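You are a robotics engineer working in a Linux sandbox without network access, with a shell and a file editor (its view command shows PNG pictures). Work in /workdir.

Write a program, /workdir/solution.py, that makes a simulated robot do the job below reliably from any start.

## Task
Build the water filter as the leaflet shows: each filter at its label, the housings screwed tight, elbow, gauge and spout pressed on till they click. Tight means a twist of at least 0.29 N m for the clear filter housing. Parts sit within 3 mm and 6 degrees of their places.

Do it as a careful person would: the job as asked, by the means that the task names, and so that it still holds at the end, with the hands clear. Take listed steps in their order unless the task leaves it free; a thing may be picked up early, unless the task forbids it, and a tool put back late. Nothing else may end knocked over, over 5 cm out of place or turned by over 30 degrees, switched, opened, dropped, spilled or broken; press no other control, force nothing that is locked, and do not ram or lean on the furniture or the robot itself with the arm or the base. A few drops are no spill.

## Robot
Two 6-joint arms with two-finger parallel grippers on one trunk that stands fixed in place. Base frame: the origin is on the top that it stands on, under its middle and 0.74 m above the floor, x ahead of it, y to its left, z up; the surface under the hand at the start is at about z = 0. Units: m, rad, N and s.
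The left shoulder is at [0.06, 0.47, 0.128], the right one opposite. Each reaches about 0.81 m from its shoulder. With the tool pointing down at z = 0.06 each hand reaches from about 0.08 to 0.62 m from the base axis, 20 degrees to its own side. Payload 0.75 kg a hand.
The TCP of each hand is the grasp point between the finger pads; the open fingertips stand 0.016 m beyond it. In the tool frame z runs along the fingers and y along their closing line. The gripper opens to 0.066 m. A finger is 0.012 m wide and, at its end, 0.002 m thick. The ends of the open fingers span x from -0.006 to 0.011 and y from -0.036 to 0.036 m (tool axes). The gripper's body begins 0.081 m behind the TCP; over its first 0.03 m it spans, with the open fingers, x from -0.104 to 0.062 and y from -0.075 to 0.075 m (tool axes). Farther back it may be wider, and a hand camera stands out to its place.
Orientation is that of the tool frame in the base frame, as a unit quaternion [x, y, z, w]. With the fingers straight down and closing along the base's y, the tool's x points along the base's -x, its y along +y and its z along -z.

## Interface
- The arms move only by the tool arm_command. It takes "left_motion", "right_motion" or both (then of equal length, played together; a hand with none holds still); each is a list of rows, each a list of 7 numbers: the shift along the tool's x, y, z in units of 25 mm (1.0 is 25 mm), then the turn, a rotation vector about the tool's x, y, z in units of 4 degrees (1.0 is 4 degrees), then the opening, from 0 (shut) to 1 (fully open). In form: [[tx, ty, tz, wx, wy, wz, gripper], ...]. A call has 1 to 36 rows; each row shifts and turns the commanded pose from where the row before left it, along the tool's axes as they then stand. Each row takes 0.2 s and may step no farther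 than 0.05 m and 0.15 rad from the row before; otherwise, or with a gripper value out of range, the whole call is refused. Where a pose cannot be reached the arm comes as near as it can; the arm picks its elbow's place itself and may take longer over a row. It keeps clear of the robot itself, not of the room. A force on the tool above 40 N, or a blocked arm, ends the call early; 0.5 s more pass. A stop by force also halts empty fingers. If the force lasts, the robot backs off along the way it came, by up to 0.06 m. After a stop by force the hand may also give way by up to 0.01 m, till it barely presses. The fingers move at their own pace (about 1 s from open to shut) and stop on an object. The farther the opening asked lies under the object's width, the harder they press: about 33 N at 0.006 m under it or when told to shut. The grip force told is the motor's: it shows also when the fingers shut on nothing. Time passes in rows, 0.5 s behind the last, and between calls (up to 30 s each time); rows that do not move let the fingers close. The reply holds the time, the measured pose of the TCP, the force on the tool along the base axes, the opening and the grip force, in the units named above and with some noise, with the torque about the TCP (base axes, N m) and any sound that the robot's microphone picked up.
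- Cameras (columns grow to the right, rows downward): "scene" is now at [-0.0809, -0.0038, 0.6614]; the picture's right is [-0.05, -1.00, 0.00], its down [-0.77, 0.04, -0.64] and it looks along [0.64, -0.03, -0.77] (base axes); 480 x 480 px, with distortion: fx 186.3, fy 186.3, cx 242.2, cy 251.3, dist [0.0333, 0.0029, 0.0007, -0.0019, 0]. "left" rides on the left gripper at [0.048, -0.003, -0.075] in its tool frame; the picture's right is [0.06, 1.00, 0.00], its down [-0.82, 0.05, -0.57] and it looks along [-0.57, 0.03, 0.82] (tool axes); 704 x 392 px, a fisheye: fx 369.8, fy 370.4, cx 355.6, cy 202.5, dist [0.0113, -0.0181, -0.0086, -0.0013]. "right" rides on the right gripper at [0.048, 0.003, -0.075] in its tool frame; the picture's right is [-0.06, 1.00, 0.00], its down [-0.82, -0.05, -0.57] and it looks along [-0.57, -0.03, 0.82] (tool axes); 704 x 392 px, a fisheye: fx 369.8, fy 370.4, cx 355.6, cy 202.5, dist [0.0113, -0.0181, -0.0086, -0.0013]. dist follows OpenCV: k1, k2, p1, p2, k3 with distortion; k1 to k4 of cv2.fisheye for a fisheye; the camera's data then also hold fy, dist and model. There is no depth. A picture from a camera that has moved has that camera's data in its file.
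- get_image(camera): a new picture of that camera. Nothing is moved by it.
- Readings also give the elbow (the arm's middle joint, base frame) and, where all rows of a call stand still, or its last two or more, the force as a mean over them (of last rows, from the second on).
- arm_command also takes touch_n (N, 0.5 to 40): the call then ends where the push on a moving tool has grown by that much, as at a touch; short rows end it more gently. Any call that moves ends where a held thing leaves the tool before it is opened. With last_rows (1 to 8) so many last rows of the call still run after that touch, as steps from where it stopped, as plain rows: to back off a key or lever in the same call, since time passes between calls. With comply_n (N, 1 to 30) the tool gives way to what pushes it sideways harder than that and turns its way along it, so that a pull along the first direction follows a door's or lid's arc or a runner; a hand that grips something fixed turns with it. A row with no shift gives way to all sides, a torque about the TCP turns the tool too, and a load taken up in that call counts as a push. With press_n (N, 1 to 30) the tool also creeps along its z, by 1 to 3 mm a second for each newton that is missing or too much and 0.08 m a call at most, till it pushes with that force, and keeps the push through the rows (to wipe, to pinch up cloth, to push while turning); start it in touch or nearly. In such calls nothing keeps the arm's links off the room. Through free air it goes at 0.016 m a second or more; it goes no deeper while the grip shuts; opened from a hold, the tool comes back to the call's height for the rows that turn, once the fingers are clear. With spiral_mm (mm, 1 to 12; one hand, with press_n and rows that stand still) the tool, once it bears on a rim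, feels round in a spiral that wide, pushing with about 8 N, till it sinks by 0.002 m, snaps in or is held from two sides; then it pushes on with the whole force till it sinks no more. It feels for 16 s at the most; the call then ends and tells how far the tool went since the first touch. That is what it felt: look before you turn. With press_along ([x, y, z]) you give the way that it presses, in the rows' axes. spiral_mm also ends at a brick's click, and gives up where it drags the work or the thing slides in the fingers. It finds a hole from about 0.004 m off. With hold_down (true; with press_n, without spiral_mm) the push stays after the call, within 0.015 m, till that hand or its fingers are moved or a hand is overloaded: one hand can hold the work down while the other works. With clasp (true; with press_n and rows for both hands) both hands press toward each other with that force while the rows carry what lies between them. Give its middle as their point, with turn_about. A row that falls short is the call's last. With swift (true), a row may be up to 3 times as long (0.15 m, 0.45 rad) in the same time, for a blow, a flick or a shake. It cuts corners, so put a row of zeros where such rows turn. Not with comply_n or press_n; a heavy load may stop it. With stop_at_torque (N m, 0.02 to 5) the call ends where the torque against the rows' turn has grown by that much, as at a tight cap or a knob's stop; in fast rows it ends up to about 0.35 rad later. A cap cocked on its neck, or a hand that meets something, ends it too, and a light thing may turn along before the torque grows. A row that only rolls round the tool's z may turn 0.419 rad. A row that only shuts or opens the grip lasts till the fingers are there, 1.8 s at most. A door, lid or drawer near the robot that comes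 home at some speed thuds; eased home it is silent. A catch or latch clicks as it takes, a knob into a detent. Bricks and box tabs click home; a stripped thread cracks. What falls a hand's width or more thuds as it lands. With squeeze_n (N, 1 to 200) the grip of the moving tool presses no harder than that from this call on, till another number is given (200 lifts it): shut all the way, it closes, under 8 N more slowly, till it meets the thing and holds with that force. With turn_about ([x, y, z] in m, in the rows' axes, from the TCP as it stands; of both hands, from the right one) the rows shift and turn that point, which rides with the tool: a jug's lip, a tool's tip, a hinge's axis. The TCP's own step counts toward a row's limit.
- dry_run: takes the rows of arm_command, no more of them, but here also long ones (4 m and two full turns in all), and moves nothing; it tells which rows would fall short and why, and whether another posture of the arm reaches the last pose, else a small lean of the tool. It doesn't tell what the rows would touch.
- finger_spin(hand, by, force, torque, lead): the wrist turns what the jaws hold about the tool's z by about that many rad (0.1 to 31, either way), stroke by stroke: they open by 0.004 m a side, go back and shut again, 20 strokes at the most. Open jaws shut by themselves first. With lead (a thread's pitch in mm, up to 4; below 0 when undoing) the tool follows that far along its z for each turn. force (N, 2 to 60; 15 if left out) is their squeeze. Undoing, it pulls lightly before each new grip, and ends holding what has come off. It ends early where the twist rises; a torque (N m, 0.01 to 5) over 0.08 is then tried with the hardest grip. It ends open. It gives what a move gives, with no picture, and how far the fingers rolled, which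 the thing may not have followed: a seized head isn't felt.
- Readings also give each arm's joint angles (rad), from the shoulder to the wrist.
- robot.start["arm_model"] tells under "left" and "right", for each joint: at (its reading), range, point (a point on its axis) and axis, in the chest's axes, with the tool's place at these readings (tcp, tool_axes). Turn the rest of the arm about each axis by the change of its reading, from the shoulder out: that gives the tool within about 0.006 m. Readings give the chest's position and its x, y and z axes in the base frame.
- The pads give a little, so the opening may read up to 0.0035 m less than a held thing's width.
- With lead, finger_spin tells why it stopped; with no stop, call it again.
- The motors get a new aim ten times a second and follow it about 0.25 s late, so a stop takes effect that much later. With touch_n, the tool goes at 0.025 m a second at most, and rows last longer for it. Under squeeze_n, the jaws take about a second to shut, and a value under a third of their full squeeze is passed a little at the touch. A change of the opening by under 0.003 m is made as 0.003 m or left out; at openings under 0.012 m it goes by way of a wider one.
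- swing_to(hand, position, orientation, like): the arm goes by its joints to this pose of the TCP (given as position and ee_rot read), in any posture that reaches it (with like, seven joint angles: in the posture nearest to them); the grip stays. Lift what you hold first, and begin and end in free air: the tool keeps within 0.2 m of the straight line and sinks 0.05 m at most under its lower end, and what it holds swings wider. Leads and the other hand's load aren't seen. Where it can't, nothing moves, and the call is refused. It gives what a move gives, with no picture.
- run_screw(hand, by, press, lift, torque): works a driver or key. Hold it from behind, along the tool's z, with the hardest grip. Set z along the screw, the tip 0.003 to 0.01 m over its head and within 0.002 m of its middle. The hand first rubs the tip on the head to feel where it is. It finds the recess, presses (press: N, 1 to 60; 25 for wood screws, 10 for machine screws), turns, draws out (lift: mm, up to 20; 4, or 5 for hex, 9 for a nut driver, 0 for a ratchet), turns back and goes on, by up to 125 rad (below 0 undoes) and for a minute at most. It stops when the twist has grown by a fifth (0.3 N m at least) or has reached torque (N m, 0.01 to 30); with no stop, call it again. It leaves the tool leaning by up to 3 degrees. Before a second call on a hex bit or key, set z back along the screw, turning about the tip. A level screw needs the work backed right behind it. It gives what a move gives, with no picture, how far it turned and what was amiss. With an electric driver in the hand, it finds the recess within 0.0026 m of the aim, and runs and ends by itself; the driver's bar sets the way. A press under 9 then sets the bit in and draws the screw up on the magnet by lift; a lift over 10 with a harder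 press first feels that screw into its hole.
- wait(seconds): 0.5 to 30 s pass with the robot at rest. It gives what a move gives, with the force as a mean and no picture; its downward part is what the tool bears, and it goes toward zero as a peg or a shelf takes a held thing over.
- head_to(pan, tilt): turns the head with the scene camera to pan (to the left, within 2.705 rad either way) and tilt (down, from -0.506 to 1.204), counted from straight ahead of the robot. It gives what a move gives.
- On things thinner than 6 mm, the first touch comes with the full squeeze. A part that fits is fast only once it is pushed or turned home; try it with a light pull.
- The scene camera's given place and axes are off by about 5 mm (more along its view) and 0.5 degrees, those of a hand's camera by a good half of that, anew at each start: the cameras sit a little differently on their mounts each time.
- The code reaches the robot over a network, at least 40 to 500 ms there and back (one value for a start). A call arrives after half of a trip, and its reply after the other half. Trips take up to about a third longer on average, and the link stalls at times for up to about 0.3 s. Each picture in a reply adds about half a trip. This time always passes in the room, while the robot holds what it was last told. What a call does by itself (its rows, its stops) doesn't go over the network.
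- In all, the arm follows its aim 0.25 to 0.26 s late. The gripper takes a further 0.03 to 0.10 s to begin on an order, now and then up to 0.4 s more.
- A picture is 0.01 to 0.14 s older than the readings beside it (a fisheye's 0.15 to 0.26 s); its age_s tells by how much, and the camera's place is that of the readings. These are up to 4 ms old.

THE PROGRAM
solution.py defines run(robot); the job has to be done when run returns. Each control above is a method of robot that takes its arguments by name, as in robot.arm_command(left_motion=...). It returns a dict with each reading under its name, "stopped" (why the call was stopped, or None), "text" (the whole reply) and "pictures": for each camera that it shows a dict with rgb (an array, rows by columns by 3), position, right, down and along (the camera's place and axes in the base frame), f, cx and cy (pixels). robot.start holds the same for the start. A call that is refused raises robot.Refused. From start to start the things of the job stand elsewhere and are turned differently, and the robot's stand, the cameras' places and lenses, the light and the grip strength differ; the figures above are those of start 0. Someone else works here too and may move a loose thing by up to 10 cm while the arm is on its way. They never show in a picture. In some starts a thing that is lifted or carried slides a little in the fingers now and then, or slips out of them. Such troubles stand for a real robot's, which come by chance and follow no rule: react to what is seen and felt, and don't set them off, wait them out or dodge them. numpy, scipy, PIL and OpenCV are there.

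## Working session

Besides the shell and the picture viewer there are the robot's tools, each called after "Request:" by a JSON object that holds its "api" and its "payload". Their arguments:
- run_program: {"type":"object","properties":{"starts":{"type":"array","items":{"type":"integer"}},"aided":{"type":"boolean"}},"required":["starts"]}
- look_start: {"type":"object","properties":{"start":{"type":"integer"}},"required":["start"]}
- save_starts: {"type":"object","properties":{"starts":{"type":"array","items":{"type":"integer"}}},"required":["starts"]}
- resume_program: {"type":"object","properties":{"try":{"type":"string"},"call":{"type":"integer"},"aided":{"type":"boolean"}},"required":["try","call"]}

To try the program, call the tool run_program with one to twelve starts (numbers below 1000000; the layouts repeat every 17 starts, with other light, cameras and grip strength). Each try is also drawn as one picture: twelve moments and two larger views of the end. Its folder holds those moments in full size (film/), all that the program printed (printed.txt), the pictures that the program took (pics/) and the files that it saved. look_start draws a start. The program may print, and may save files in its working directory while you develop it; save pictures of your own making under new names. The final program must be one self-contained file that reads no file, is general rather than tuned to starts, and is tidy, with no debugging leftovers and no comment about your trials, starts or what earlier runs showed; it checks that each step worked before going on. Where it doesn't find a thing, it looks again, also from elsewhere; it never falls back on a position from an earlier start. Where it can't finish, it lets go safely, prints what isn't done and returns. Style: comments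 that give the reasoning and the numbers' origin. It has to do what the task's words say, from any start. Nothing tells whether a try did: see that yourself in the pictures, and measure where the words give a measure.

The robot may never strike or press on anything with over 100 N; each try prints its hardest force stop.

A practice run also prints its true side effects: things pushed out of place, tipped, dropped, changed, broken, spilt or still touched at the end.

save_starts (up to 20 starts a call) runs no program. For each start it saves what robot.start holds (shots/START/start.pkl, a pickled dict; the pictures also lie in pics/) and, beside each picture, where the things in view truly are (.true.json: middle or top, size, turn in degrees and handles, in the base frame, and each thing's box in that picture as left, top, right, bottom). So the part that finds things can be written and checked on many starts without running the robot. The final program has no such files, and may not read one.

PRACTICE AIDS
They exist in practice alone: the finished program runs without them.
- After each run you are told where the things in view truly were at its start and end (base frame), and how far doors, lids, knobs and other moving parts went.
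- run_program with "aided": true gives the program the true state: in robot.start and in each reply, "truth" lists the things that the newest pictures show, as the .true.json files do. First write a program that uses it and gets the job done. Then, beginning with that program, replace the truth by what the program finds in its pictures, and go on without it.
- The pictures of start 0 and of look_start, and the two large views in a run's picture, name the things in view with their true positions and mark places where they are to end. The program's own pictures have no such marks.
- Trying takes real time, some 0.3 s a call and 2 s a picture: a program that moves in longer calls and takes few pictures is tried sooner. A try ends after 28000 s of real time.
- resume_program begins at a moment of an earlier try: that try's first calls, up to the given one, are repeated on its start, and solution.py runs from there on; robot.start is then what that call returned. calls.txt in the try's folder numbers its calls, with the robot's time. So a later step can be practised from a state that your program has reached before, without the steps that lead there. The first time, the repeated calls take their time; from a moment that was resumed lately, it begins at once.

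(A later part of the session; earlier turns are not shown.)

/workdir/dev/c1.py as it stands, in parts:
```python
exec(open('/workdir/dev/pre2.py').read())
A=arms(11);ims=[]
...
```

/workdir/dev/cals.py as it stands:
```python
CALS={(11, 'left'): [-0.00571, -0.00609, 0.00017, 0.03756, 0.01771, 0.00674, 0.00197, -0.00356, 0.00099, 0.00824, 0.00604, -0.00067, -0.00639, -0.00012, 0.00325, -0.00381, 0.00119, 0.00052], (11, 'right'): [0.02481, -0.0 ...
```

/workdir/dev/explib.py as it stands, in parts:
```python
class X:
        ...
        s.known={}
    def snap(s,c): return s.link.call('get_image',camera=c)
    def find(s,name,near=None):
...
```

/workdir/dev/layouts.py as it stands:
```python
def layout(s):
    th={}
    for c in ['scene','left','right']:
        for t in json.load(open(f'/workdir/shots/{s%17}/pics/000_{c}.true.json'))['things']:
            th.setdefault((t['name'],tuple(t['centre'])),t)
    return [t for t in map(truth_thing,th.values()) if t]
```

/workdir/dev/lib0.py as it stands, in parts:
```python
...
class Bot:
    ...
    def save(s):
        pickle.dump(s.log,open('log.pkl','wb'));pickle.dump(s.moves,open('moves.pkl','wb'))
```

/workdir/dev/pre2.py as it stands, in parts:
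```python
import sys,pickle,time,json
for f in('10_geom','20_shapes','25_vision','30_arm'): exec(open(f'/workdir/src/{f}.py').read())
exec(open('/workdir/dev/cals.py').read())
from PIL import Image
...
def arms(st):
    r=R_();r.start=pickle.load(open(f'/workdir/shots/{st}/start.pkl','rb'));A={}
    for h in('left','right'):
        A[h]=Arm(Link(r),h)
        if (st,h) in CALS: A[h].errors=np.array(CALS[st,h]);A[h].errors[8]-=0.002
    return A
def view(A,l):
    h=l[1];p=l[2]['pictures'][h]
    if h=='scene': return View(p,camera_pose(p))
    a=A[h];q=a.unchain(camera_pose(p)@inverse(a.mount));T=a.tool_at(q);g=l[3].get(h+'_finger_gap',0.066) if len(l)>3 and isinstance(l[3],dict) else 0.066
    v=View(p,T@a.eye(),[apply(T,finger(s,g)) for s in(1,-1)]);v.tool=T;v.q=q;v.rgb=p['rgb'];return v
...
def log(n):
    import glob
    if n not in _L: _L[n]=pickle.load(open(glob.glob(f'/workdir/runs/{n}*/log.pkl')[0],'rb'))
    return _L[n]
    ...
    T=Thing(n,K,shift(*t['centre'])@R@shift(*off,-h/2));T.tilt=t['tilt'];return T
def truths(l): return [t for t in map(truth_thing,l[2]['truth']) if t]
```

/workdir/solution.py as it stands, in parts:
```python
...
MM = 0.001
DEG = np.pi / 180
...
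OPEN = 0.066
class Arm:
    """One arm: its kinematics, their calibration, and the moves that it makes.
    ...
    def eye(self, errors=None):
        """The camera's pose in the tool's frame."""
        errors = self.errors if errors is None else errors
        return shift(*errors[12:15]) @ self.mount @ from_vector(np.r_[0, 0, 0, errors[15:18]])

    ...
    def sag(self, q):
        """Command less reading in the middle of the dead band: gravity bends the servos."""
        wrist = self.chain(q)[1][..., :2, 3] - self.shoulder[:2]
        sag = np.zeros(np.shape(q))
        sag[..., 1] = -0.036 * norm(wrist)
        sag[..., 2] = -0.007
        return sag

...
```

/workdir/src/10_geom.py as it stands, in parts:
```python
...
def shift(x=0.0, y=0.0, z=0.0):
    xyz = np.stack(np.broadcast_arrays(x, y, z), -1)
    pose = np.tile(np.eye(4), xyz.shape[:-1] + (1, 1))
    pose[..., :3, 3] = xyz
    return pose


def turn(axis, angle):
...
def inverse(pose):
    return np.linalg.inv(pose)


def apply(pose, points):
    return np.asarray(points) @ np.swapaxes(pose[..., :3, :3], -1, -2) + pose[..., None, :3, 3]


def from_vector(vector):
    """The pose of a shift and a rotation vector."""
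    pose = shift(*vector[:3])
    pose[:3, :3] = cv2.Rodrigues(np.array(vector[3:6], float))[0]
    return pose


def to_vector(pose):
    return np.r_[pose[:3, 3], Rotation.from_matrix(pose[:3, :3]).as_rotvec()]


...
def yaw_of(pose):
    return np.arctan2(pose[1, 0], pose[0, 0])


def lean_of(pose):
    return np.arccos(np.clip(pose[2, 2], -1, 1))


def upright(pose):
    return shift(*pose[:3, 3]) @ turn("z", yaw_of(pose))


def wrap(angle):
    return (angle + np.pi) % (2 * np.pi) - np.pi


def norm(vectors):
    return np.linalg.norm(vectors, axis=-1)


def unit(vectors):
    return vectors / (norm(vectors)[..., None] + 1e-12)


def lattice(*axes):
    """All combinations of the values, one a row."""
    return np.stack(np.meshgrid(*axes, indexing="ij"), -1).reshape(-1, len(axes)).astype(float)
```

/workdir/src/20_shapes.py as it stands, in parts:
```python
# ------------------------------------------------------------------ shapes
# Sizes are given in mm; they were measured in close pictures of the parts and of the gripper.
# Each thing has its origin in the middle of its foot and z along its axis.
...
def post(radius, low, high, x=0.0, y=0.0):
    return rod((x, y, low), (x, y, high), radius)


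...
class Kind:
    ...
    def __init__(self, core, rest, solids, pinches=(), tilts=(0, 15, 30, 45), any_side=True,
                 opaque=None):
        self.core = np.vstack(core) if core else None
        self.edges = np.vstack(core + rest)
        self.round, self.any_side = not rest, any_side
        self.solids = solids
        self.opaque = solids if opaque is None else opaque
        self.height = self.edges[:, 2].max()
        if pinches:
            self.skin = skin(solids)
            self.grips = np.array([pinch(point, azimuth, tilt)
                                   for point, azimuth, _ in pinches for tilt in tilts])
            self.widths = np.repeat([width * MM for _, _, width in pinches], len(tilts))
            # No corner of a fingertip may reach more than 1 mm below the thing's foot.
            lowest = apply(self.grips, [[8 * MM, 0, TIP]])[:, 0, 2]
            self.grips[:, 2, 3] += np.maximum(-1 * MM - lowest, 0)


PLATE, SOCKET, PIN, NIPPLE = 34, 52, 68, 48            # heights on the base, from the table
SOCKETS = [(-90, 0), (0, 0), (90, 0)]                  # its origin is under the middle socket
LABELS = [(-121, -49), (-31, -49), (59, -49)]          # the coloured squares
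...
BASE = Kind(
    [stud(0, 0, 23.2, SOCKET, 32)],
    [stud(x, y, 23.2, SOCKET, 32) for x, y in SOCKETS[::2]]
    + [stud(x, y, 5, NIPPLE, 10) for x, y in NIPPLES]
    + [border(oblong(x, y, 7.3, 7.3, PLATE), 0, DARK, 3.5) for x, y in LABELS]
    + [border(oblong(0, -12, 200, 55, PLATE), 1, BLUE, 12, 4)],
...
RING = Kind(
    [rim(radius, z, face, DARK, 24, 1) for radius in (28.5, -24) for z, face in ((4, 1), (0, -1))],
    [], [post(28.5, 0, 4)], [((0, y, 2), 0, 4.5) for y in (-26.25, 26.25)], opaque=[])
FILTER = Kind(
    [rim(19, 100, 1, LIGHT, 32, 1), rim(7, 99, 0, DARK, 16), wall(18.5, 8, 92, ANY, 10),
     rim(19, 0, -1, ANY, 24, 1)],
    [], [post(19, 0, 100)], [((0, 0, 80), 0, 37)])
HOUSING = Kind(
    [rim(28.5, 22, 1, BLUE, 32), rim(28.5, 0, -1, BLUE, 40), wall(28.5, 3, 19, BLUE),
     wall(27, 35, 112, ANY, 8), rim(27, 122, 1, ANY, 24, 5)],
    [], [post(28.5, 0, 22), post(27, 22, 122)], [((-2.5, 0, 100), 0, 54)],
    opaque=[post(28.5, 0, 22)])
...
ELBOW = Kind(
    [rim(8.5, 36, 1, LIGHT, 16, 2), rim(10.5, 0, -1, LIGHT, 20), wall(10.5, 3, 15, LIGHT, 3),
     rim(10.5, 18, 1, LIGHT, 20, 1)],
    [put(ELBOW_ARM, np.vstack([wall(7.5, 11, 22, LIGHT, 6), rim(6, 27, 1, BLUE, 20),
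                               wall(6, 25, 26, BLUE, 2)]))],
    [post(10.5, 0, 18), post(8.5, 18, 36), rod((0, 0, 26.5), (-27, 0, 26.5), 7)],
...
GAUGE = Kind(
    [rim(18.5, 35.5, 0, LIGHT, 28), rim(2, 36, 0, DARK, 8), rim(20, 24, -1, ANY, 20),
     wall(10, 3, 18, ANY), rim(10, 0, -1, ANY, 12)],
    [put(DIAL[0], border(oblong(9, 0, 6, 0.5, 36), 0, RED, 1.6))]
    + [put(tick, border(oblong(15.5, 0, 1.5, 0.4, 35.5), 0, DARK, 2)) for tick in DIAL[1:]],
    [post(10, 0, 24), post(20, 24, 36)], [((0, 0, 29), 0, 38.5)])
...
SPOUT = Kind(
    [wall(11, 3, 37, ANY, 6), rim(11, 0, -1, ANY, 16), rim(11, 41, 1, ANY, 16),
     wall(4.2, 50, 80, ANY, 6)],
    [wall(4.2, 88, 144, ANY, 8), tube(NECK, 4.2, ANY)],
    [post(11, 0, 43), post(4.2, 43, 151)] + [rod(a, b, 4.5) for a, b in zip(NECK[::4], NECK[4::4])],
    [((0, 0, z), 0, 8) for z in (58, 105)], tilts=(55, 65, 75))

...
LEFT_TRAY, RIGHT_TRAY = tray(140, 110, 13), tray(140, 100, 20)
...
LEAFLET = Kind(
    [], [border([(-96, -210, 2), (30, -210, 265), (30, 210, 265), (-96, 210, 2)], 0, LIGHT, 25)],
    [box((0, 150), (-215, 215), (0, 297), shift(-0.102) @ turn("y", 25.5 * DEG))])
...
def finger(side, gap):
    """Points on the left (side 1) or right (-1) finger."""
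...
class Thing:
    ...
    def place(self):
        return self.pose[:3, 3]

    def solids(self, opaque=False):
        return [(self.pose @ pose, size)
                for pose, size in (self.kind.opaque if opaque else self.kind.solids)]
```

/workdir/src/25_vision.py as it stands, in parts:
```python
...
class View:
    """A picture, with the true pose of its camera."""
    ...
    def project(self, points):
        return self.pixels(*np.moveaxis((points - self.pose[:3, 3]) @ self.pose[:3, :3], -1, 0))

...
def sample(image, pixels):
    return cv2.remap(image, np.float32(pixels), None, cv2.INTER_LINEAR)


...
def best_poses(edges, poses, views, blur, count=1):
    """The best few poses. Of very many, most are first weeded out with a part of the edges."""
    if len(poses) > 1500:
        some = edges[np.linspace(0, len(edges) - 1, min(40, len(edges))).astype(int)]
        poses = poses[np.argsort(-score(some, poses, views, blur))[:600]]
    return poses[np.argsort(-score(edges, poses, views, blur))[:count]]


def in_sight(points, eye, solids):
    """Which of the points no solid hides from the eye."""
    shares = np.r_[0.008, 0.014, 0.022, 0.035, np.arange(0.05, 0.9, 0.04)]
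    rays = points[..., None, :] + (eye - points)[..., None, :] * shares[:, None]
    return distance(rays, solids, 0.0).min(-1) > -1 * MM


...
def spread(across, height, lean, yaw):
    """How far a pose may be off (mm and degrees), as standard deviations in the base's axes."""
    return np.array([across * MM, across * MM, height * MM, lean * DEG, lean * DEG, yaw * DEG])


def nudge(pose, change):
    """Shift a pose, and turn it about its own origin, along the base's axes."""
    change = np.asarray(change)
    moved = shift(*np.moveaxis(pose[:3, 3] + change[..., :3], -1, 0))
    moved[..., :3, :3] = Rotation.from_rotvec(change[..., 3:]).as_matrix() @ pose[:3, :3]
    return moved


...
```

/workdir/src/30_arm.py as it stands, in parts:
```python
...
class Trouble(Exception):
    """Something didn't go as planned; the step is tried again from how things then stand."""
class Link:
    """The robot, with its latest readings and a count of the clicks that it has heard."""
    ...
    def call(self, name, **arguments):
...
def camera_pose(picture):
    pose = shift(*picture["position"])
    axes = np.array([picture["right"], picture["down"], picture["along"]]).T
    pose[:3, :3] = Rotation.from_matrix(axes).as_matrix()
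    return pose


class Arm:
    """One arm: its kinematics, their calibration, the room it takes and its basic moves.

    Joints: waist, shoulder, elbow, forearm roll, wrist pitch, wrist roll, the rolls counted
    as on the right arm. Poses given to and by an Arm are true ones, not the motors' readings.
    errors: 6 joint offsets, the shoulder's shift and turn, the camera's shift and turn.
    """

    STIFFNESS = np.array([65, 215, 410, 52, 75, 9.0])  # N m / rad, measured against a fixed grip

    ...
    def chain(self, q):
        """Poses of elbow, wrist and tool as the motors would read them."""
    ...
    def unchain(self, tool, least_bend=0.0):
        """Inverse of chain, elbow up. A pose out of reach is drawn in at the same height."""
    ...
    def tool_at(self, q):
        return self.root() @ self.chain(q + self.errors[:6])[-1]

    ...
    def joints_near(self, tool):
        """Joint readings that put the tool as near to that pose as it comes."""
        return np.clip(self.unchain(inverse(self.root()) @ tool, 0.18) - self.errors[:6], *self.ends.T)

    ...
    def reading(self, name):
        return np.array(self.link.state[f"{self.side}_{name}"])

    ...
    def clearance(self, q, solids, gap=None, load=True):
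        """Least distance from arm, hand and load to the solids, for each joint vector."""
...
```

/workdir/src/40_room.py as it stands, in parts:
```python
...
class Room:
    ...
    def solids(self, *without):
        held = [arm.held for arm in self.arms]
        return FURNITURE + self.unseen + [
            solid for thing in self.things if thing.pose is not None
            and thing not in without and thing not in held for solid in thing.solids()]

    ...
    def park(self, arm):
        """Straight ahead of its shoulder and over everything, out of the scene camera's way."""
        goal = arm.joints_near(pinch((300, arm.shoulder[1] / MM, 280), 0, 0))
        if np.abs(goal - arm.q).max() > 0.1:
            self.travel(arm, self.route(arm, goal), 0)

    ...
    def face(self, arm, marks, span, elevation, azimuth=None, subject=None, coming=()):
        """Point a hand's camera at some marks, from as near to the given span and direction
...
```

```bash
cd /workdir && cat > src/50_lookout.py <<'E'
# ------------------------------------------------------------------ finding things

FLOOR, RAILS = 4 * MM, 12 * MM                         # what parts rest on in a tray
# How large an arm's errors are likely to be (see Arm), from the robot's description.
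LIKELY_ERRORS = np.array([20, 15, 15, 50, 40, 15, 8, 8, 3, 7, 7, 7, 4, 4, 4, 6, 6, 3]) / 1000
# Views of the base that between them move every joint: the point looked at along the base (m),
# span (m), elevation and azimuth from the shoulder's direction (degrees).
CALIBRATION_VIEWS = [(0, 0.30, 68, 0), (-0.05, 0.22, 56, 100), (0.05, 0.20, 32, 45),
                     (0, 0.16, 44, 0), (-0.05, 0.20, 32, -45), (0.05, 0.18, 68, -100)]


def span_of(half, step):
    return np.linspace(-half, half, 2 * int(round(half / step)) + 1)


def by_colour(colours):
    """The indices of the white, the black and the orange one among three colours."""
    logs = np.log(colours)
    orange = np.argmax(logs[:, 0] - logs[:, 2])
    black, white = [k for k in np.argsort(logs.sum(1)) if k != orange]
    return white, black, orange


class Lookout(Room):
    """Finds the things, and keeps track of them."""

    def __init__(self, robot):
        super().__init__(robot)
        self.base, self.leaflet = Thing("base", BASE), Thing("leaflet", LEAFLET)
        self.trays = [Thing("left tray", LEFT_TRAY), Thing("right tray", RIGHT_TRAY)]
        self.rings, self.filters, self.housings = (
            [Thing(name, kind) for _ in SOCKETS]
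            for name, kind in (("ring", RING), ("filter", FILTER), ("housing", HOUSING)))
        self.fittings = [Thing("elbow", ELBOW), Thing("gauge", GAUGE), Thing("spout", SPOUT)]
        self.things = [self.base, self.leaflet, *self.trays, *self.rings, *self.filters,
                       *self.housings, *self.fittings]
        self.mounted = {}                              # what is on the base: its pose there
        self.labels = None                             # their colours

    def look(self, arm):
        picture = self.link.call("get_image", camera=arm.side)["pictures"][arm.side]
        tool = arm.tool_at(arm.unchain(camera_pose(picture) @ inverse(arm.mount)))
        view = View(picture, tool @ arm.eye(),
                    [apply(tool, finger(side, arm.reading("finger_gap"))) for side in (1, -1)])
        view.screens = self.other(arm).solids()
        return view

    def best_fit(self, thing, guesses, loose, views, reaches=(6, 4, 3)):
        """Fit from each guess and leave the thing at the best result; gives that fit."""
        results = []
        for thing.pose in guesses:
            results.append((fit(thing, loose, views, self.things, reaches), thing.pose))
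        result, thing.pose = max(results, key=lambda result: result[0][0])
        return result

    # ---- the large things, and the arms' errors

    def overview(self):
        """Base, trays and leaflet, to about a centimetre, from the scene camera."""
        for arm in self.arms:
            self.park(arm)
        picture = self.link.call("get_image", camera="scene")["pictures"]["scene"]
        views = [View(picture, camera_pose(picture))]
        spots = shift(*lattice(np.arange(0.1, 0.6, 0.006), span_of(0.4, 0.006)).T)
        sockets = best_poses(BASE.core, spots, views, 6 * MM, 20)
        choices = {self.base: (sockets[:, None] @ turn("z", span_of(np.pi, 0.09))).reshape(-1, 4, 4)}
        for thing, x, y in zip([*self.trays, self.leaflet], (0.35, 0.35, 0.6), (0.35, -0.35, 0)):
            grid = lattice(x + span_of(0.15, 0.01), y + span_of(0.2, 0.01), span_of(0.35, 0.07))
            choices[thing] = shift(*grid.T[:2]) @ turn("z", grid[:, 2])
        for thing, poses in choices.items():
            guesses = best_poses(thing.kind.edges, poses, views, 8 * MM, 3)
            share = self.best_fit(thing, guesses, spread(10, 0.01, 0.01, 3), views, (3, 2))[0]
            SEEN("overview", thing, share)  #DEV
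            if share < 0.3:
                thing.pose = None
                raise Trouble(f"the {thing.name} isn't in sight")

    def calibrate(self):
        """Find both arms' errors from views of the base, whose shape is known."""
        sightings, colours, first = [], [], self.base.pose
        for arm, outward in zip(self.arms, (1, -1)):
            bearing = np.arctan2(*(self.base.place - arm.shoulder)[1::-1]) / DEG
            seen = 0
            for along, span, elevation, azimuth in CALIBRATION_VIEWS:
                marks = apply(self.base.pose, [(along, 0, PIN * MM)])
                if self.face(arm, marks, span, elevation, bearing - outward * azimuth, self.base):
                    view, guess = self.look(arm), self.base.pose
                    share, covariance = self.find_base(view, (0.05, 0.03, 0.02)[min(seen, 2)])
                    SEEN("calibration", self.base, share)  #DEV
                    if share > 0.45:
                        seen += 1
                        covariance += np.diag(spread(0.3, 0.3, 0.08, 0.08) ** 2)   # the arm's play
                        sightings.append((arm, arm.q, inverse(view.pose) @ self.base.pose,
                                          np.linalg.cholesky(inverse(covariance)).T))
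                        colours.append(self.label_colours(view))
                        self.explain(sightings, first)
                    else:
                        self.base.pose = guess
            if seen < 5:
                raise Trouble(f"the {arm.side} hand's camera didn't find the base")
            self.park(arm)
        self.labels = np.nanmedian(colours, 0)
        LOG("labels", self.labels.round().tolist())  #DEV

    def find_base(self, view, half):
        steps = span_of(half, 0.004)
        poses = nudge(self.base.pose, lattice(steps, steps, [0], [0], [0], span_of(0.09, 0.03)))
        guesses = best_poses(BASE.edges, poses, [view], 4 * MM, 3)
        self.best_fit(self.base, guesses, spread(10, 10, 3, 3), [view], (14, 10, 6))
        return fit(self.base, spread(10, 10, 3, 3), [view], self.things, (4, 3))[:2]

    def explain(self, sightings, first):
        """Set the arms' errors and the base's place so that all sightings agree."""
        likely = np.r_[LIKELY_ERRORS, LIKELY_ERRORS, 0.015, 0.015, 0.03]

        def misfit(values):
            self.arms[0].errors, self.arms[1].errors, (x, y, yaw) = np.split(values * likely, [18, 36])
            self.base.pose = nudge(first, [x, y, 0, 0, 0, yaw])
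            misses = [values]
            for arm, q, base, weight in sightings:
                seen = arm.tool_at(q) @ arm.eye() @ base
                misses.append(weight @ np.r_[seen[:3, 3] - self.base.place,
                                             to_vector(seen @ inverse(self.base.pose))[3:]])
            return np.concatenate(misses)

        values = np.zeros(len(likely))
        for _ in range(3):
            misses = misfit(values)
            slopes = np.transpose([misfit(step) - misses for step in values + 1e-4 * np.eye(39)]) / 1e-4
            values = values - np.linalg.lstsq(slopes, misses, rcond=None)[0]
        worst = np.abs(misfit(values)).max()
        LOG("  misfit %.1f" % worst, norm(misfit(values)[39:].reshape(-1, 6)).round(1))  #DEV
        if worst > 6:
            misfit(0 * values)
            raise Trouble("the views of the base disagree; it may have been moved")

    def label_colours(self, view):
        points = apply(self.base.pose, np.c_[LABELS, [PLATE] * 3] * MM)
        pixels = view.project(points)[None]
        shown = ((sample(view.clear, pixels)[0] > 0)
                 & in_sight(points, view.pose[:3, 3], self.base.solids() + view.screens))
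        return np.where(shown[:, None], sample(view.colour, pixels)[0], np.nan)

    # ---- the parts

    def views_round(self, arm, place, turned=0):
        """Three steep views of a place, so that nothing stays hidden behind a neighbour."""
        bearing = np.arctan2(*(place - arm.shoulder)[1::-1]) / DEG
        return [self.look(arm) for azimuth in np.sign(arm.shoulder[1]) * np.array([70, 0, -70])
                if self.face(arm, [[*place[:2], 0.03]], 0.32, 68, bearing + azimuth + turned)]

    def search(self, thing, views, place, half):
        """Look for a part round a place, where no other is known to be. Gives whether it's found."""
        kind, last = thing.kind, thing.pose
        heights = [FLOOR / 2] + [RAILS] * (kind is RING)
        spots = lattice(place[0] + span_of(half, 0.004), place[1] + span_of(half, 0.004), heights)
        for other in self.things:
            if other is not thing and other.pose is not None and other not in self.trays:
                spots = spots[norm(spots[:, :2] - other.place[:2]) > 0.028]
        poses, guesses = best_poses(kind.core, shift(*spots.T), views, 2.5 * MM, 200), []
        while len(poses) and len(guesses) < 4:
            guesses.append(self.sharpen(thing, poses[0], views, 3 * MM))
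            poses = poses[norm(poses[:, :3, 3] - poses[0, :3, 3]) > 0.015]
        share = self.best_fit(thing, guesses, spread(4, 2, kind.lean, 8), views, (4, 3, 2))[0]
        SEEN("search", thing, share)  #DEV
        if share < kind.enough:
            thing.pose = last
        return share >= kind.enough

    @staticmethod
    def sharpen(thing, pose, views, half):
        """The best of the poses a little beside this one, and then of its turns."""
        steps = span_of(half, 1.5 * MM)
        pose = best_poses(thing.kind.core, shift(*lattice(steps, steps).T) @ pose, views, 1.5 * MM)[0]
        if thing.kind.round:
            return pose
        turns = upright(pose) @ turn("z", span_of(np.pi, 0.06)) @ inverse(upright(pose)) @ pose
        return best_poses(thing.kind.edges[len(thing.kind.core):], turns, views, 1.5 * MM)[0]

    def survey(self):
        """Find every part, tall ones first, and put the filters in the order of the labels."""
        lots = [self.housings + self.rings, self.filters + self.fittings[::-1]]
        for arm, tray, lot in list(zip(self.arms, self.trays, lots))[::-1]:
            for turned in (0, 35, -35):
                views = self.views_round(arm, tray.place, turned)
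                lot = [thing for thing in lot if not self.search(thing, views, tray.place,
                                                                 0.24 if turned else 0.14)]
                if not lot:
                    break
            else:
                raise Trouble(f"no {lot[0].name} was found")


E
python3 - <<'E'
s=open('/workdir/src/20_shapes.py').read()
s=s.replace('''                 opaque=None):
''','''                 opaque=None, lean=0.5, enough=0.35):
        self.lean, self.enough = lean, enough
''')
s=s.replace("tilts=(55, 65, 75))","tilts=(55, 65, 75), lean=3)")
open('/workdir/src/20_shapes.py','w').write(s)
E
cat > dev/devlib.py <<'E'
import pickle, time as _time, traceback
np.set_printoptions(precision=1, suppress=True, linewidth=200)
_OUT=[None]; _CALLS=[]; _LAST={}; _ALL={}
def LOG(*a):
    if _OUT[0] is None: _OUT[0]=open('out.txt','w')
    print('[%d %.0fs]'%(len(_CALLS)-1,_LAST.get('time',0)),*a,file=_OUT[0],flush=True)
_STD=('time','left_','right_','chest','head pan','left joints allow','right joints allow','taken','stops so far')
def truth_thing(t):
    KINDS={'base':BASE,'ring':RING,'sediment':FILTER,'carbon':FILTER,'resin':FILTER,'housing':HOUSING,'elbow':ELBOW,'gauge':GAUGE,'spout':SPOUT,'leaflet':LEAFLET,'grey tray':LEFT_TRAY}
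    n=[k for k in KINDS if k in t['name']]
    if not n: return None
    n=n[0];K=KINDS[n]
    if 'pose' in t: T=Thing(n,K if n!='grey tray' or t['pose'][1,3]>0 else RIGHT_TRAY,t['pose']);T.tilt=0;return T
    R=turn('z',t['yaw']*DEG);h=t['size'][2]
    off={'base':(0,0.012),'elbow':(0.008,0),'spout':(0,0.032)}.get(n,(0,0))
    if n=='spout': R=R@turn('x',t['tilt']*DEG)
    if n in('leaflet','grey tray'): R=R@turn('z',np.pi/2)
    if n=='grey tray' and t['size'][0]<0.21: K=RIGHT_TRAY
    T=Thing(n,K,shift(*t['centre'])@R@shift(*off,-h/2));T.tilt=t['tilt'];return T
def SEEN(msg,thing,share=None):
    ts=[t for t in map(truth_thing,_LAST.get('truth',[])) if t and t.kind is thing.kind]
    o='%s %s %s'%(msg,thing.name,'' if share is None else '%.2f'%share)
    if thing.pose is not None:
        o+=' at %s lean %.1f'%(thing.place/MM,lean_of(thing.pose)/DEG)+('' if thing.kind.round else ' yaw %.1f'%(yaw_of(thing.pose)/DEG))
        if ts:
            t=min(ts,key=lambda t:norm(t.place-thing.place))
            o+=' ERR %s'%((thing.place-t.place)/MM)+('' if thing.kind.round else ' %.1f'%(wrap(yaw_of(thing.pose)-yaw_of(t.pose))/DEG))+(' tilt %s'%t.tilt if t.tilt else '')+(' '+t.name if t.kind is FILTER else '')
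    LOG(o)
def _light(reply):
    r=dict(reply)
    if r.get('pictures'): r['pictures']={c:{k:v for k,v in p.items() if k!='rgb'} for c,p in r['pictures'].items()}
    return r
class DEVROBOT:
    def __init__(s,robot):
        s.robot=robot;s.start=robot.start;s.Refused=robot.Refused;_CALLS.append(('start',{},_light(robot.start),_time.time()));_LAST.update(_light(robot.start))
    def __getattr__(s,name):
        def f(**args):
            try: reply=getattr(s.robot,name)(**args)
            except s.Refused as e:
                _CALLS.append((name,args,str(e),_time.time()));raise
            _CALLS.append((name,args,_light(reply),_time.time()));_LAST.update(_light(reply))
            extra=[l for l in reply['text'].split('\n') if l and not l.startswith(_STD)]
            if extra or reply['stopped']: LOG('  >>',name,{k:v for k,v in args.items() if 'motion' not in k},extra,reply['stopped'] if not extra else '')
            if len(_CALLS)%50==0: DEVSAVE()
            return reply
        return f
def DEVSAVE():
    pickle.dump(_CALLS,open('calls.pkl','wb'))
E
sed -i "s/for f in('10_geom','20_shapes','25_vision','30_arm')/for f in('10_geom','20_shapes','25_vision','30_arm','40_room','50_lookout')/" dev/pre2.py
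python3 - <<'E'
s=open('/workdir/dev/pre2.py').read()
a=s.index('KINDS=');b=s.index('def truths')
s=s[:a]+s[b:]
s=s.replace("exec(open('/workdir/dev/cals.py').read())","exec(open('/workdir/dev/cals.py').read());exec(open('/workdir/dev/devlib.py').read());exec(open('/workdir/dev/layouts.py').read());_OUT[0]=sys.stdout")
open('/workdir/dev/pre2.py','w').write(s)
E
cat > dev/c2.py <<'E'
exec(open('/workdir/dev/pre2.py').read())
np.set_printoptions(precision=0)
class Rb:
    Refused=KeyError
    def get_image(s,camera): return {'pictures':s.start['pictures'],'text':'','stopped':None}
out=[]
def SEEN(m,th,share):
    t=min([t for t in T if t.kind is th.kind],key=lambda t:norm(t.place-th.place));out.append('%.2f %s %.0f'%(share,(th.place-t.place)[:2]/MM,wrap(yaw_of(th.pose)-yaw_of(t.pose))/DEG))
for st in range(17):
    r=Rb();r.start=pickle.load(open(f'/workdir/shots/{st}/start.pkl','rb'));T=layout(st)
    w=Lookout(r);w.park=lambda a:0;t0=time.time();out=[]
    try: w.overview()
    except Trouble as e: out.append(str(e))
    print(st,' | '.join(out),'%.1fs'%(time.time()-t0))
E
python3 dev/c2.py
```

```text
Traceback (most recent call last):
  File "/workdir/dev/c2.py", line 12, in <module>
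    try: w.overview()
         ~~~~~~~~~~^^
  File "<string>", line 72, in overview
  File "<string>", line 52, in best_fit
  File "<string>", line 163, in fit
  File "<string>", line 108, in visible_edges
  File "<string>", line 255, in solids
ValueError: matmul: Input operand 0 does not have enough dimensions (has 0, gufunc core with signature (n?,k),(k,m?)->(n?,m?) requires 1)
```

```bash
cd /workdir && python3 - <<'E'
s=open('/workdir/src/20_shapes.py').read()
s=s.replace('''        return [(self.pose @ pose, size)
                for pose, size in (self.kind.opaque if opaque else self.kind.solids)]''','''        solids = self.kind.opaque if opaque else self.kind.solids
        return [] if self.pose is None else [(self.pose @ pose, size) for pose, size in solids]''')
open('/workdir/src/20_shapes.py','w').write(s)
s=open('/workdir/src/40_room.py').read()
s=s.replace('''            solid for thing in self.things if thing.pose is not None
            and thing not in without and thing not in held for solid in thing.solids()]''','''            solid for thing in self.things if thing not in (*without, *held) for solid in thing.solids()]''')
open('/workdir/src/40_room.py','w').write(s)
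E
python3 dev/c2.py
```

```text
0 0.98 [-0.  0.] 0 | 0.91 [-2.  6.] 0 | 0.85 [ 3. -3.] 1 | 0.55 [  7. -30.] 11 0.4s
1 0.96 [-9.  3.] -1 | 0.93 [-5.  6.] -0 | 0.71 [-9.  6.] -0 | 0.62 [15.  4.] -1 0.4s
2 0.96 [1. 4.] 1 | 0.91 [-1. 15.] -0 | 0.79 [5. 4.] 0 | 0.55 [3. 6.] 8 0.3s
3 0.98 [2. 4.] -0 | 0.87 [3. 8.] 0 | 0.87 [3. 3.] -1 | 0.60 [3. 5.] -0 0.3s
4 0.98 [1. 5.] 0 | 0.93 [2. 9.] 0 | 0.84 [2. 2.] -1 | 0.60 [-1.  6.] 2 0.3s
5 0.98 [4. 2.] -1 | 0.93 [8. 3.] -0 | 0.84 [3. 6.] -0 | 0.83 [22.  1.] 1 0.3s
6 0.98 [2. 0.] 1 | 0.89 [2. 3.] 1 | 0.84 [ 8. -1.] -1 | 0.64 [25. -3.] 0 0.3s
7 0.96 [4. 9.] 0 | 0.85 [10. 10.] 0 | 0.82 [ 5. 15.] 0 | 0.72 [11. 10.] 2 0.3s
8 0.97 [-3.  8.] 0 | 0.89 [ 1. 16.] -1 | 0.84 [-4.  2.] 0 | 0.55 [-1.  3.] -1 0.5s
9 0.97 [5. 5.] 0 | 0.91 [ 7. 11.] 0 | 0.79 [7. 8.] 1 | 0.69 [9. 8.] 1 0.4s
10 0.96 [15. -3.] 1 | 0.89 [11.  3.] 1 | 0.84 [17. -7.] -1 | 0.59 [ 23. -58.] 1 0.4s
11 0.98 [6. 1.] -1 | 0.93 [11.  5.] -0 | 0.84 [5. 0.] -1 | 0.60 [-2. 35.] 7 0.4s
12 0.96 [-13.  -2.] 0 | 0.93 [-10.   0.] -0 | 0.84 [-12.   1.] 0 | 0.52 [-12. -81.] 0 0.4s
13 0.98 [-4. -2.] -0 | 0.93 [-4.  2.] -0 | 0.82 [-3. -2.] 1 | 0.67 [-2. -0.] 0 0.4s
14 0.97 [ 4. -4.] -0 | 0.93 [ 7. -2.] -0 | 0.82 [ 4. -2.] 0 | 0.66 [24. -9.] -1 0.4s
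15 0.99 [ 3. -5.] -0 | 0.89 [ 4. -6.] -0 | 0.79 [ 5. -6.] -2 | 0.62 [ 17. -10.] 5 0.3s
16 0.97 [-1. -3.] 0 | 0.85 [ 3. -2.] -1 | 0.76 [1. 0.] -0 | 0.60 [-0. -4.] -0 0.3s
```

```bash
cd /workdir && cat > dev/mock.py <<'E'
"""A crude stand-in for the robot: kinematics, dead bands, supports, a ray caster.  exec'd after the solution."""
import json,sys
exec(open('/workdir/dev/layouts.py').read())
WHITE,BLUEC,BLACK,ORANGE,GREY=(215,212,208),(40,90,170),(25,25,28),(200,110,40),(115,118,128)
def looks(t):
    k=t.kind
    if k is BASE:
        o=[(box((-199,199),(-66,42),(0,33.3)),WHITE)]+[(post(r,30,z,x,y),c) for x,y in SOCKETS for r,z,c in((23.2,51.4,BLUEC),(6,68,(20,50,110)))]+[(post(5,30,47.4,x,y),BLUEC) for x,y in NIPPLES]
        for (x,y),c in zip(LABELS,(WHITE,BLACK,ORANGE)): o+=[(box((x-7.3,x+7.3),(y-7.3,y+7.3),(33,34)),BLACK),(box((x-6,x+6),(y-6,y+6),(33,34.05)),c)]
        return o+[(box((-196,196),(-63,39),(0,33.95)),WHITE)]
    if k is RING:
        P=[(26.25*np.cos(a),26.25*np.sin(a),2) for a in np.linspace(0,2*np.pi,25)]
        return [(rod(np.array(a)*1.05-np.array(b)*.05,b,2.25),BLACK) for a,b in zip(P,P[1:])]
    if k is FILTER: return [(post(18.5,0,99),{'sediment':WHITE,'carbon':BLACK,'resin':ORANGE}[t.name]),(post(19,95,99.8),WHITE),(post(19,0,5),WHITE),(post(7,95,99.85),BLACK)]
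    if k is HOUSING: return [(post(28.5,0,22),BLUEC),(post(27,22,120.5),None)]
    if k is ELBOW: return [(post(10.5,0,18),WHITE),(post(8.5,18,35.5),WHITE),(rod((0,0,26.5),(-24,0,26.5),7.2),WHITE),(rod((0,0,26.5),(-27,0,26.5),6),BLUEC)]
    if k is GAUGE: return [(post(10,0,24),(150,130,60)),(post(20,24,35.4),(50,50,55)),(post(18.5,24,35.5),WHITE),(post(2,24,36.1),BLACK),(box((0,15),(-.5,.5),(35,36),DIAL[0]),(200,30,30))]+[(box((14,17),(-.4,.4),(35,35.6),d),BLACK) for d in DIAL]
    if k is SPOUT: return [(post(11,0,41),(170,170,175)),(post(4.2,40,151),(170,170,175))]+[(rod(a,b,4.2),(170,170,175)) for a,b in zip(NECK[::2],NECK[2::2])]
    if k is LEAFLET: return [(box((0,2),(-210,210),(2,293),shift(-0.097)@turn('y',25.5*DEG)),WHITE)]
    hx,hy=140,110 if k is LEFT_TRAY else 100
    return [(s,GREY) for s in k.solids]+[(box((-hx,hx),(-hy,hy),(0,4)),GREY)]
class Mock:
    class Refused(Exception): pass
    def __init__(s,st,events=()):
        s.start=pickle.load(open(f'/workdir/shots/{st%17}/start.pkl','rb'));s.rng=np.random.default_rng(st);s.T=layout(st);s.t=0;s.events=list(events)
        s.base=[t for t in s.T if t.kind is BASE][0];s.A={};s.rays={};s.heard=[];s.worst=(1,'');s.npic=0;s.cpu=_time.process_time();s.own=0
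        for t in s.T: t.screw=0;t.snapped=False;t.pushed=False;t.torque=0
        for h in('left','right'):
            l=Link(s);a=s.A[h]=Arm(l,h);a.errors=s.rng.normal(size=18)*LIKELY_ERRORS*0.8;a.j=a.q;a.cmd=a.chain(a.j+a.sag(a.j))[-1];a.g=OPEN;a.F=0;a.M=0;a.squeeze=33
        s.start['truth']=s.truth()
    def truth(s): return [{'name':t.name,'pose':t.pose.copy()} for t in s.T]
    def support(s,t,p):
        r=apply(inverse(s.base.pose),[p])[0]/MM
        if abs(r[0])<200 and -67<r[1]<43:
            ds=min(norm(r[:2]-np.array(SOCKETS)));dn=min(norm(r[:2]-np.array(NIPPLES)))
            if t.kind is RING: z=(34 if t.pushed else 44) if ds<2.5 else 52
            elif t.kind is FILTER: z=52 if ds<2.5 or r[2]<66 else 68
            elif t.kind is HOUSING: z=47-9*min(t.screw/20,1) if ds<2 or r[2]<50.5 else 52
            else: z=(34 if t.snapped else 35) if dn<2 or r[2]<46 else 48
            return z*MM
        for tr in s.T:
            if tr.kind in(LEFT_TRAY,RIGHT_TRAY) and (abs(apply(inverse(tr.pose),[p])[0,:2])<[0.14,0.105]).all(): return 0.012 if t.kind is RING else 0.004
        return 0
    def drop(s,t):
        t.pose=upright(t.pose);t.pose[2,3]=s.support(t,t.place)
        r=apply(inverse(s.base.pose),[t.place])[0]/MM;P=np.array(SOCKETS+NIPPLES);d=norm(r[:2]-P)
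        if d.min()<5 and r[2]<{RING:50,FILTER:60,HOUSING:50}.get(t.kind,40): t.pose[:2,3]=apply(s.base.pose,[[*P[d.argmin()]*MM,0]])[0,:2]
    def row(s,a,row,opt):
        row=np.array(row);v=row[:6]*ROW_UNITS;a.cmd=a.cmd@from_vector(v);T0=a.tool_at(a.j)
        c=a.unchain(a.cmd@shift(*s.rng.normal(size=3)*0.0002));c=np.clip(c,a.ends[:,0]-0.02,a.ends[:,1]+0.02);sag=a.sag(c);c=c-sag
        d=np.array([2.4e-3,-sag[1]*31/36,6.5e-3,3e-3,3.2e-3,3e-3]);a.j=np.clip(a.j,c-d,c+d);T=a.tool_at(a.j);a.F=0;a.M=0;stop=None
        def block(depth):
            a.F=2000*depth;a.j=a.joints_near(shift(z=depth)@T)
        t=a.held
        if t:
            if t.kind is HOUSING and t.place[2]<0.05 and t.place[2]>0.03:
                t.screw+=wrap(yaw_of(T@a.hold)-yaw_of(T0@a.hold));t.screw=min(t.screw,20+a.squeeze*0.02/5)
                a.M=0.05+max(0,t.screw-20)*5;t.torque=max(t.torque,a.M)
                if a.M>0.05+opt.get('stop_at_torque',9): stop='torque'
            p=(T@a.hold)[:3,3];depth=s.support(t,p)-p[2]
            if depth>0:
                block(depth)
                if t.kind in(ELBOW,GAUGE,SPOUT) and p[2]+depth<0.036 and p[2]+depth>0.033 and a.F>15 and not t.snapped: t.snapped=True;s.heard.append('heard: snap')
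            t.pose=a.tool_at(a.j)@a.hold
            for e in s.events:
                if e[0] in('slip','slide') and e[1] in t.name and t.place[2]>0.06:
                    s.events.remove(e);LOG('MOCK',e)
                    if e[0]=='slip': s.drop(t);a.held=None;stop='the held thing left the tool'
                    else: a.hold=inverse(T)@shift(z=-0.006)@T@a.hold
                    break
        else:
            tip=apply(T,lattice([-0.003,0.008],[0],[TIP]));tip=tip[tip[:,2].argmin()]
            for t in s.T:
                if norm(tip[:2]-t.place[:2])<0.012:
                    if t.kind is RING and 0.046<a.g<0.055 and t.place[2]>0.03:
                        if tip[2]<0.039: t.pushed=True;s.drop(t)
                        if tip[2]<0.038: block(0.038-tip[2])
                    if t.kind in(ELBOW,GAUGE) and a.g<0.003 and tip[2]<t.place[2]+0.036:
                        block(t.place[2]+0.036-tip[2])
                        if a.F>15 and not t.snapped: t.snapped=True;s.drop(t);s.heard.append('heard: snap')
                for e in s.events:
                    if e[0]=='move' and e[1] in t.name and norm(tip-t.place)<e[3]:
                        s.events.remove(e);LOG('MOCK',e);D=shift(*e[2])
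                        for u in s.T:
                            if u is t or t is s.base and 0.03<u.place[2] and not any(b.held is u for b in s.A.values()): u.pose=D@u.pose
                        break
        g=row[6]*OPEN;only=not v.any()
        if only and abs(g-a.g)>0.002 and not(a.held and g<a.g): s.t+=0.7
        if not only: g=np.clip(g,a.g-0.013,a.g+0.013)
        if a.held and g>a.g+0.001: s.drop(a.held);a.held=None
        if not a.held and g<a.g:
            for t in s.T:
                if not hasattr(t.kind,'grips'): continue
                p=apply(inverse(t.pose)@T,[PAD])[0];y=(inverse(t.pose)@T)[:3,1]
                if not -0.001<p[2]<t.kind.height+0.003: continue
                w=t.kind.widths[0];mid=np.zeros(2)
                if t.kind is RING: mid=unit(p[:2])*0.02625
                if t.kind is ELBOW and abs(y[0])>0.7: w=0.0355;mid=np.array([-0.00925,0])
                off=np.r_[p[:2]-mid,0];side=off@y
                if g<w<a.g and abs(side)<(a.g-w)/2 and norm(off-side*y)<0.005:
                    LOG('MOCK gripped',t.name,'off',off/MM,'z %.1f'%(p[2]/MM))
                    if t.place[2]<0.03: t.pose=t.pose@shift(*side*y)
                    a.held=t;a.hold=inverse(T)@t.pose;a.g=w
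        if not a.held: a.g=g
        o=s.A['left' if a.side=='right' else 'right'];o.link.state[o.side+'_finger_gap']=o.g
        if v.any(): s.trace.append((a.j.copy(),a.g))
        if stop: a.cmd=a.chain(a.j+a.sag(a.j))[-1]
        return stop
    def enter(s): d=_time.process_time()-s.cpu;s.t+=d+0.25;s.own+=d
    def arm_command(s,left_motion=None,right_motion=None,**opt):
        s.enter();a=s.A['left' if left_motion else 'right'];rows=left_motion or right_motion;s.heard=[];s.trace=[];stop=None
        a.squeeze=min(33,opt.get('squeeze_n',a.squeeze))
        for r in rows:
            v=np.array(r[:6])*ROW_UNITS
            if not np.isfinite(r).all() or norm(v[:3])>0.05 or norm(v[3:])>(0.15 if v[:5].any() else 0.419) or not 0<=r[6]<=1 or len(rows)>36: raise s.Refused('row %s'%v)
        for r in rows:
            s.t+=0.2;stop=s.row(a,r,opt)
            if stop: break
        s.t+=0.5
        if s.trace:
            o=s.A['left' if a.side=='right' else 'right'];Q=np.array([q for q,_ in s.trace]);g=s.trace[-1][1]
            for n,sol in[(t.name,t.solids()) for t in s.T if t is not a.held and t.kind is not RING]+[('furniture',FURNITURE),('other arm',o.solids(o.j))]:
                c=a.clearance(Q,sol,g,load=False).min()
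                if c<0.0015: LOG('MOCK CLOSE',a.side,n,'%.1f'%(c/MM))
                s.worst=min(s.worst,(round(c,4),n))
        r={'stopped':stop,'text':'\n'.join(s.heard),'time':s.t,'pictures':{},'truth':s.truth()}
        for h,a in s.A.items():
            T=a.chain(a.j)[-1];j=np.zeros(7);j[a.real]=a.j*a.sign
            r.update({h+'_position':T[:3,3].round(4),h+'_joint angles':j.round(3),h+'_finger_gap':a.g,h+'_gripper_force':33*bool(a.held),h+'_wrist_force':[0,0,round(a.F+3,1)],h+'_moment':[0,0,a.M]})
        s.cpu=_time.process_time();return r
    def get_image(s,camera):
        s.enter();p=dict(s.start['pictures'][camera]);H,W=p['rgb'].shape[:2];s.npic+=1
        if camera=='scene': C=camera_pose(p)@from_vector([.004,-.004,.005,.006,-.005,.004])
        else:
            a=s.A[camera];N=a.chain(a.j)[-1]@a.mount;C=a.tool_at(a.j)@a.eye()
            p.update(position=N[:3,3].round(4),right=N[:3,0].round(4),down=N[:3,1].round(4),along=N[:3,2].round(4))
        if camera not in s.rays:
            K=np.array([[p['f'],0,p['cx']],[0,p['fy'],p['cy']],[0,0,1]]);uv=np.stack(np.meshgrid(np.arange(W),np.arange(H)),-1).reshape(-1,1,2).astype(float)
            xy=(cv2.fisheye if p['model']=='fisheye' else cv2).undistortPoints(uv,K,np.array(p['dist'],float)).reshape(H,W,2)
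            s.rays[camera]=np.float32(unit(np.dstack([np.clip(xy,-9,9),np.ones((H,W))])))+np.float32(1e-7),View(p,C)
        rays,V=s.rays[camera];V.pose=C;D=rays@np.float32(C[:3,:3].T)
        depth=np.where(D[...,2]<-0.05,-C[2,3]/D[...,2],9).astype(np.float32);x=C[0,3]+depth*D[...,0]
        im=(np.float32([150,100,62])*(1+0.1*np.sin(x*300)+0.06*np.sin(x*1100))[...,None]).astype(np.float32);im[(x>0.75)|(depth>5)]=(120,108,100)
        items=[(t.pose@P,z,c) for t in s.T for (P,z),c in looks(t)]
        for h,a in s.A.items():
            a.link.state[h+'_finger_gap']=a.g
            if h!=camera: items+=[(P,z*0.85,(30,30,30)) for P,z in a.solids(a.j)]
        G=lattice(*[[-1,0,1]]*3)
        for P,z,c in sorted(items,key=lambda i:i[2] is None):
            pts=apply(P,G*z[:3])
            if ((pts-C[:3,3])@C[:3,2]).max()<0: continue
            uv=V.project(pts);m=2+0.1*np.ptp(uv,axis=0).max();(u0,v0),(u1,v1)=np.clip(uv.min(0)-m,0,[W,H]).astype(int),np.clip(uv.max(0)+m,0,[W,H]).astype(int)
            if u1<=u0 or v1<=v0: continue
            d=np.moveaxis(D[v0:v1,u0:u1]@np.float32(P[:3,:3]),-1,0)+np.float32(1e-9);o=np.float32((C[:3,3]-P[:3,3])@P[:3,:3]);z=np.float32(z)
            def slab(k): m=-o[k]/d[k];w=z[k]/abs(d[k]);return m-w,m+w
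            n2,f2=slab(2)
            if z[3]:
                A=d[0]**2+d[1]**2;B=(o[0]*d[0]+o[1]*d[1])/A;E=B*B-(o[0]**2+o[1]**2-z[3]**2)/A;w=np.sqrt(np.maximum(E,0));n,f=-B-w,-B+w
            else:
                (n0,f0),(n1,f1)=slab(0),slab(1);n,f=np.maximum(n0,n1),np.minimum(f0,f1)
            near=np.maximum(n,n2);hit=(near<np.minimum(f,f2))&(near>0)&(near<depth[v0:v1,u0:u1]);sub=im[v0:v1,u0:u1]
            if c is None: sub[hit]=sub[hit]*0.8+np.float32([150,180,200])*0.2
            else: sub[hit]=np.float32(c)*np.where(n2>n,1,0.8)[hit][:,None];depth[v0:v1,u0:u1][hit]=near[hit]
        p['rgb']=np.uint8(np.clip(cv2.GaussianBlur(im,(0,0),0.8)+s.rng.standard_normal((H,W,1),np.float32)*2,0,255));s.last=p['rgb']
        s.cpu=_time.process_time();return {'stopped':None,'text':'','pictures':{camera:p},'truth':s.truth()}
    def verdict(s):
        bad=[]
        for t in s.T:
            r=inverse(s.base.pose)@t.pose;k={'sediment':0,'carbon':1,'resin':2,'elbow':0,'gauge':1,'spout':2}.get(t.name)
            if not hasattr(t.kind,'grips'): continue
            P=np.array(SOCKETS if t.kind.round else NIPPLES);P=P if k is None else P[k:k+1]
            ok=norm(r[:2,3]/MM-P).min()<3 and abs(r[2,3]/MM-{FILTER:52,HOUSING:38}.get(t.kind,34))<1.5
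            if not t.kind.round: ok&=t.snapped and abs(yaw_of(r))<4*DEG
            if t.kind is HOUSING: ok&=t.torque>0.3
            if not ok: bad.append(t.name)
        return 'BAD %s'%bad if bad else 'OK'
E
cat > build.sh <<'E'
#!/bin/bash
# build.sh dev [tail.py] | final
cd /workdir
if [ "$1" = final ]; then cat src/*.py | grep -v '#DEV' > ${2:-solution.py}
else cat src/*.py dev/devlib.py $2 > ${3:-solution.py}; fi
E
chmod +x build.sh
cat > dev/t_survey.py <<'E'
def run(robot):
    w=Lookout(DEVROBOT(robot))
    try:
        w.overview()
        w.unseen=[box((-160,160),(-130,130),(0,TALLEST),t.pose) for t in w.trays]
        w.calibrate();LOG([a.errors*1000 for a in w.arms])
        w.survey()
    except Exception: LOG(traceback.format_exc())
    finally: DEVSAVE()
E
cat > dev/m.py <<'E'
import sys,os,glob,ast
tail=os.environ.get('TAIL');src=''.join(open(f).read() for f in sorted(glob.glob('/workdir/src/*.py'))+['/workdir/dev/devlib.py']+([tail] if tail else [])+['/workdir/dev/mock.py'])
for st in map(int,sys.argv[1:]):
    os.makedirs(f'/tmp/m/{st}',exist_ok=True);os.chdir(f'/tmp/m/{st}');open('all.py','w').write(src)
    g={};exec(compile(src,f'/tmp/m/{st}/all.py','exec'),g);m=g['Mock'](st,ast.literal_eval(os.environ.get('EV','[]')));t0=g['_time'].time()
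    g['run'](m);print(st,m.verdict(),'sim %.0fs cpu %.0fs calls %d pics %d real %.0fs'%(m.t,m.own,len(g['_CALLS']),m.npic,g['_time'].time()-t0),m.worst,flush=True)
    from PIL import Image;Image.fromarray(m.last).save('last.png')
E
export OMP_NUM_THREADS=1 OPENBLAS_NUM_THREADS=1; TAIL=/workdir/dev/t_survey.py python3 dev/m.py 0; cat /tmp/m/0/out.txt
```

```text
0 BAD ['ring', 'sediment', 'ring', 'carbon', 'ring', 'resin', 'housing', 'housing', 'housing', 'elbow', 'gauge', 'spout'] sim 0s cpu 0s calls 1 pics 0 real 0s (1, '')
[0 0s] Traceback (most recent call last):
  File "/tmp/m/0/all.py", line 1164, in run
    w.overview()
    ~~~~~~~~~~^^
  File "/tmp/m/0/all.py", line 980, in overview
    self.park(arm)
    ~~~~~~~~~^^^^^
  File "/tmp/m/0/all.py", line 886, in park
    self.travel(arm, self.route(arm, goal), 0)
    ~~~~~~~~~~~^^^^^^^^^^^^^^^^^^^^^^^^^^^^^^^
  File "/tmp/m/0/all.py", line 877, in travel
    raise Trouble(f"no clear way for the {arm.side} arm")
Trouble: no clear way for the left arm
Traceback (most recent call last):
  File "/workdir/dev/m.py", line 7, in <module>
    from PIL import Image;Image.fromarray(m.last).save('last.png')
                                          ^^^^^^
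AttributeError: 'Mock' object has no attribute 'last'
```

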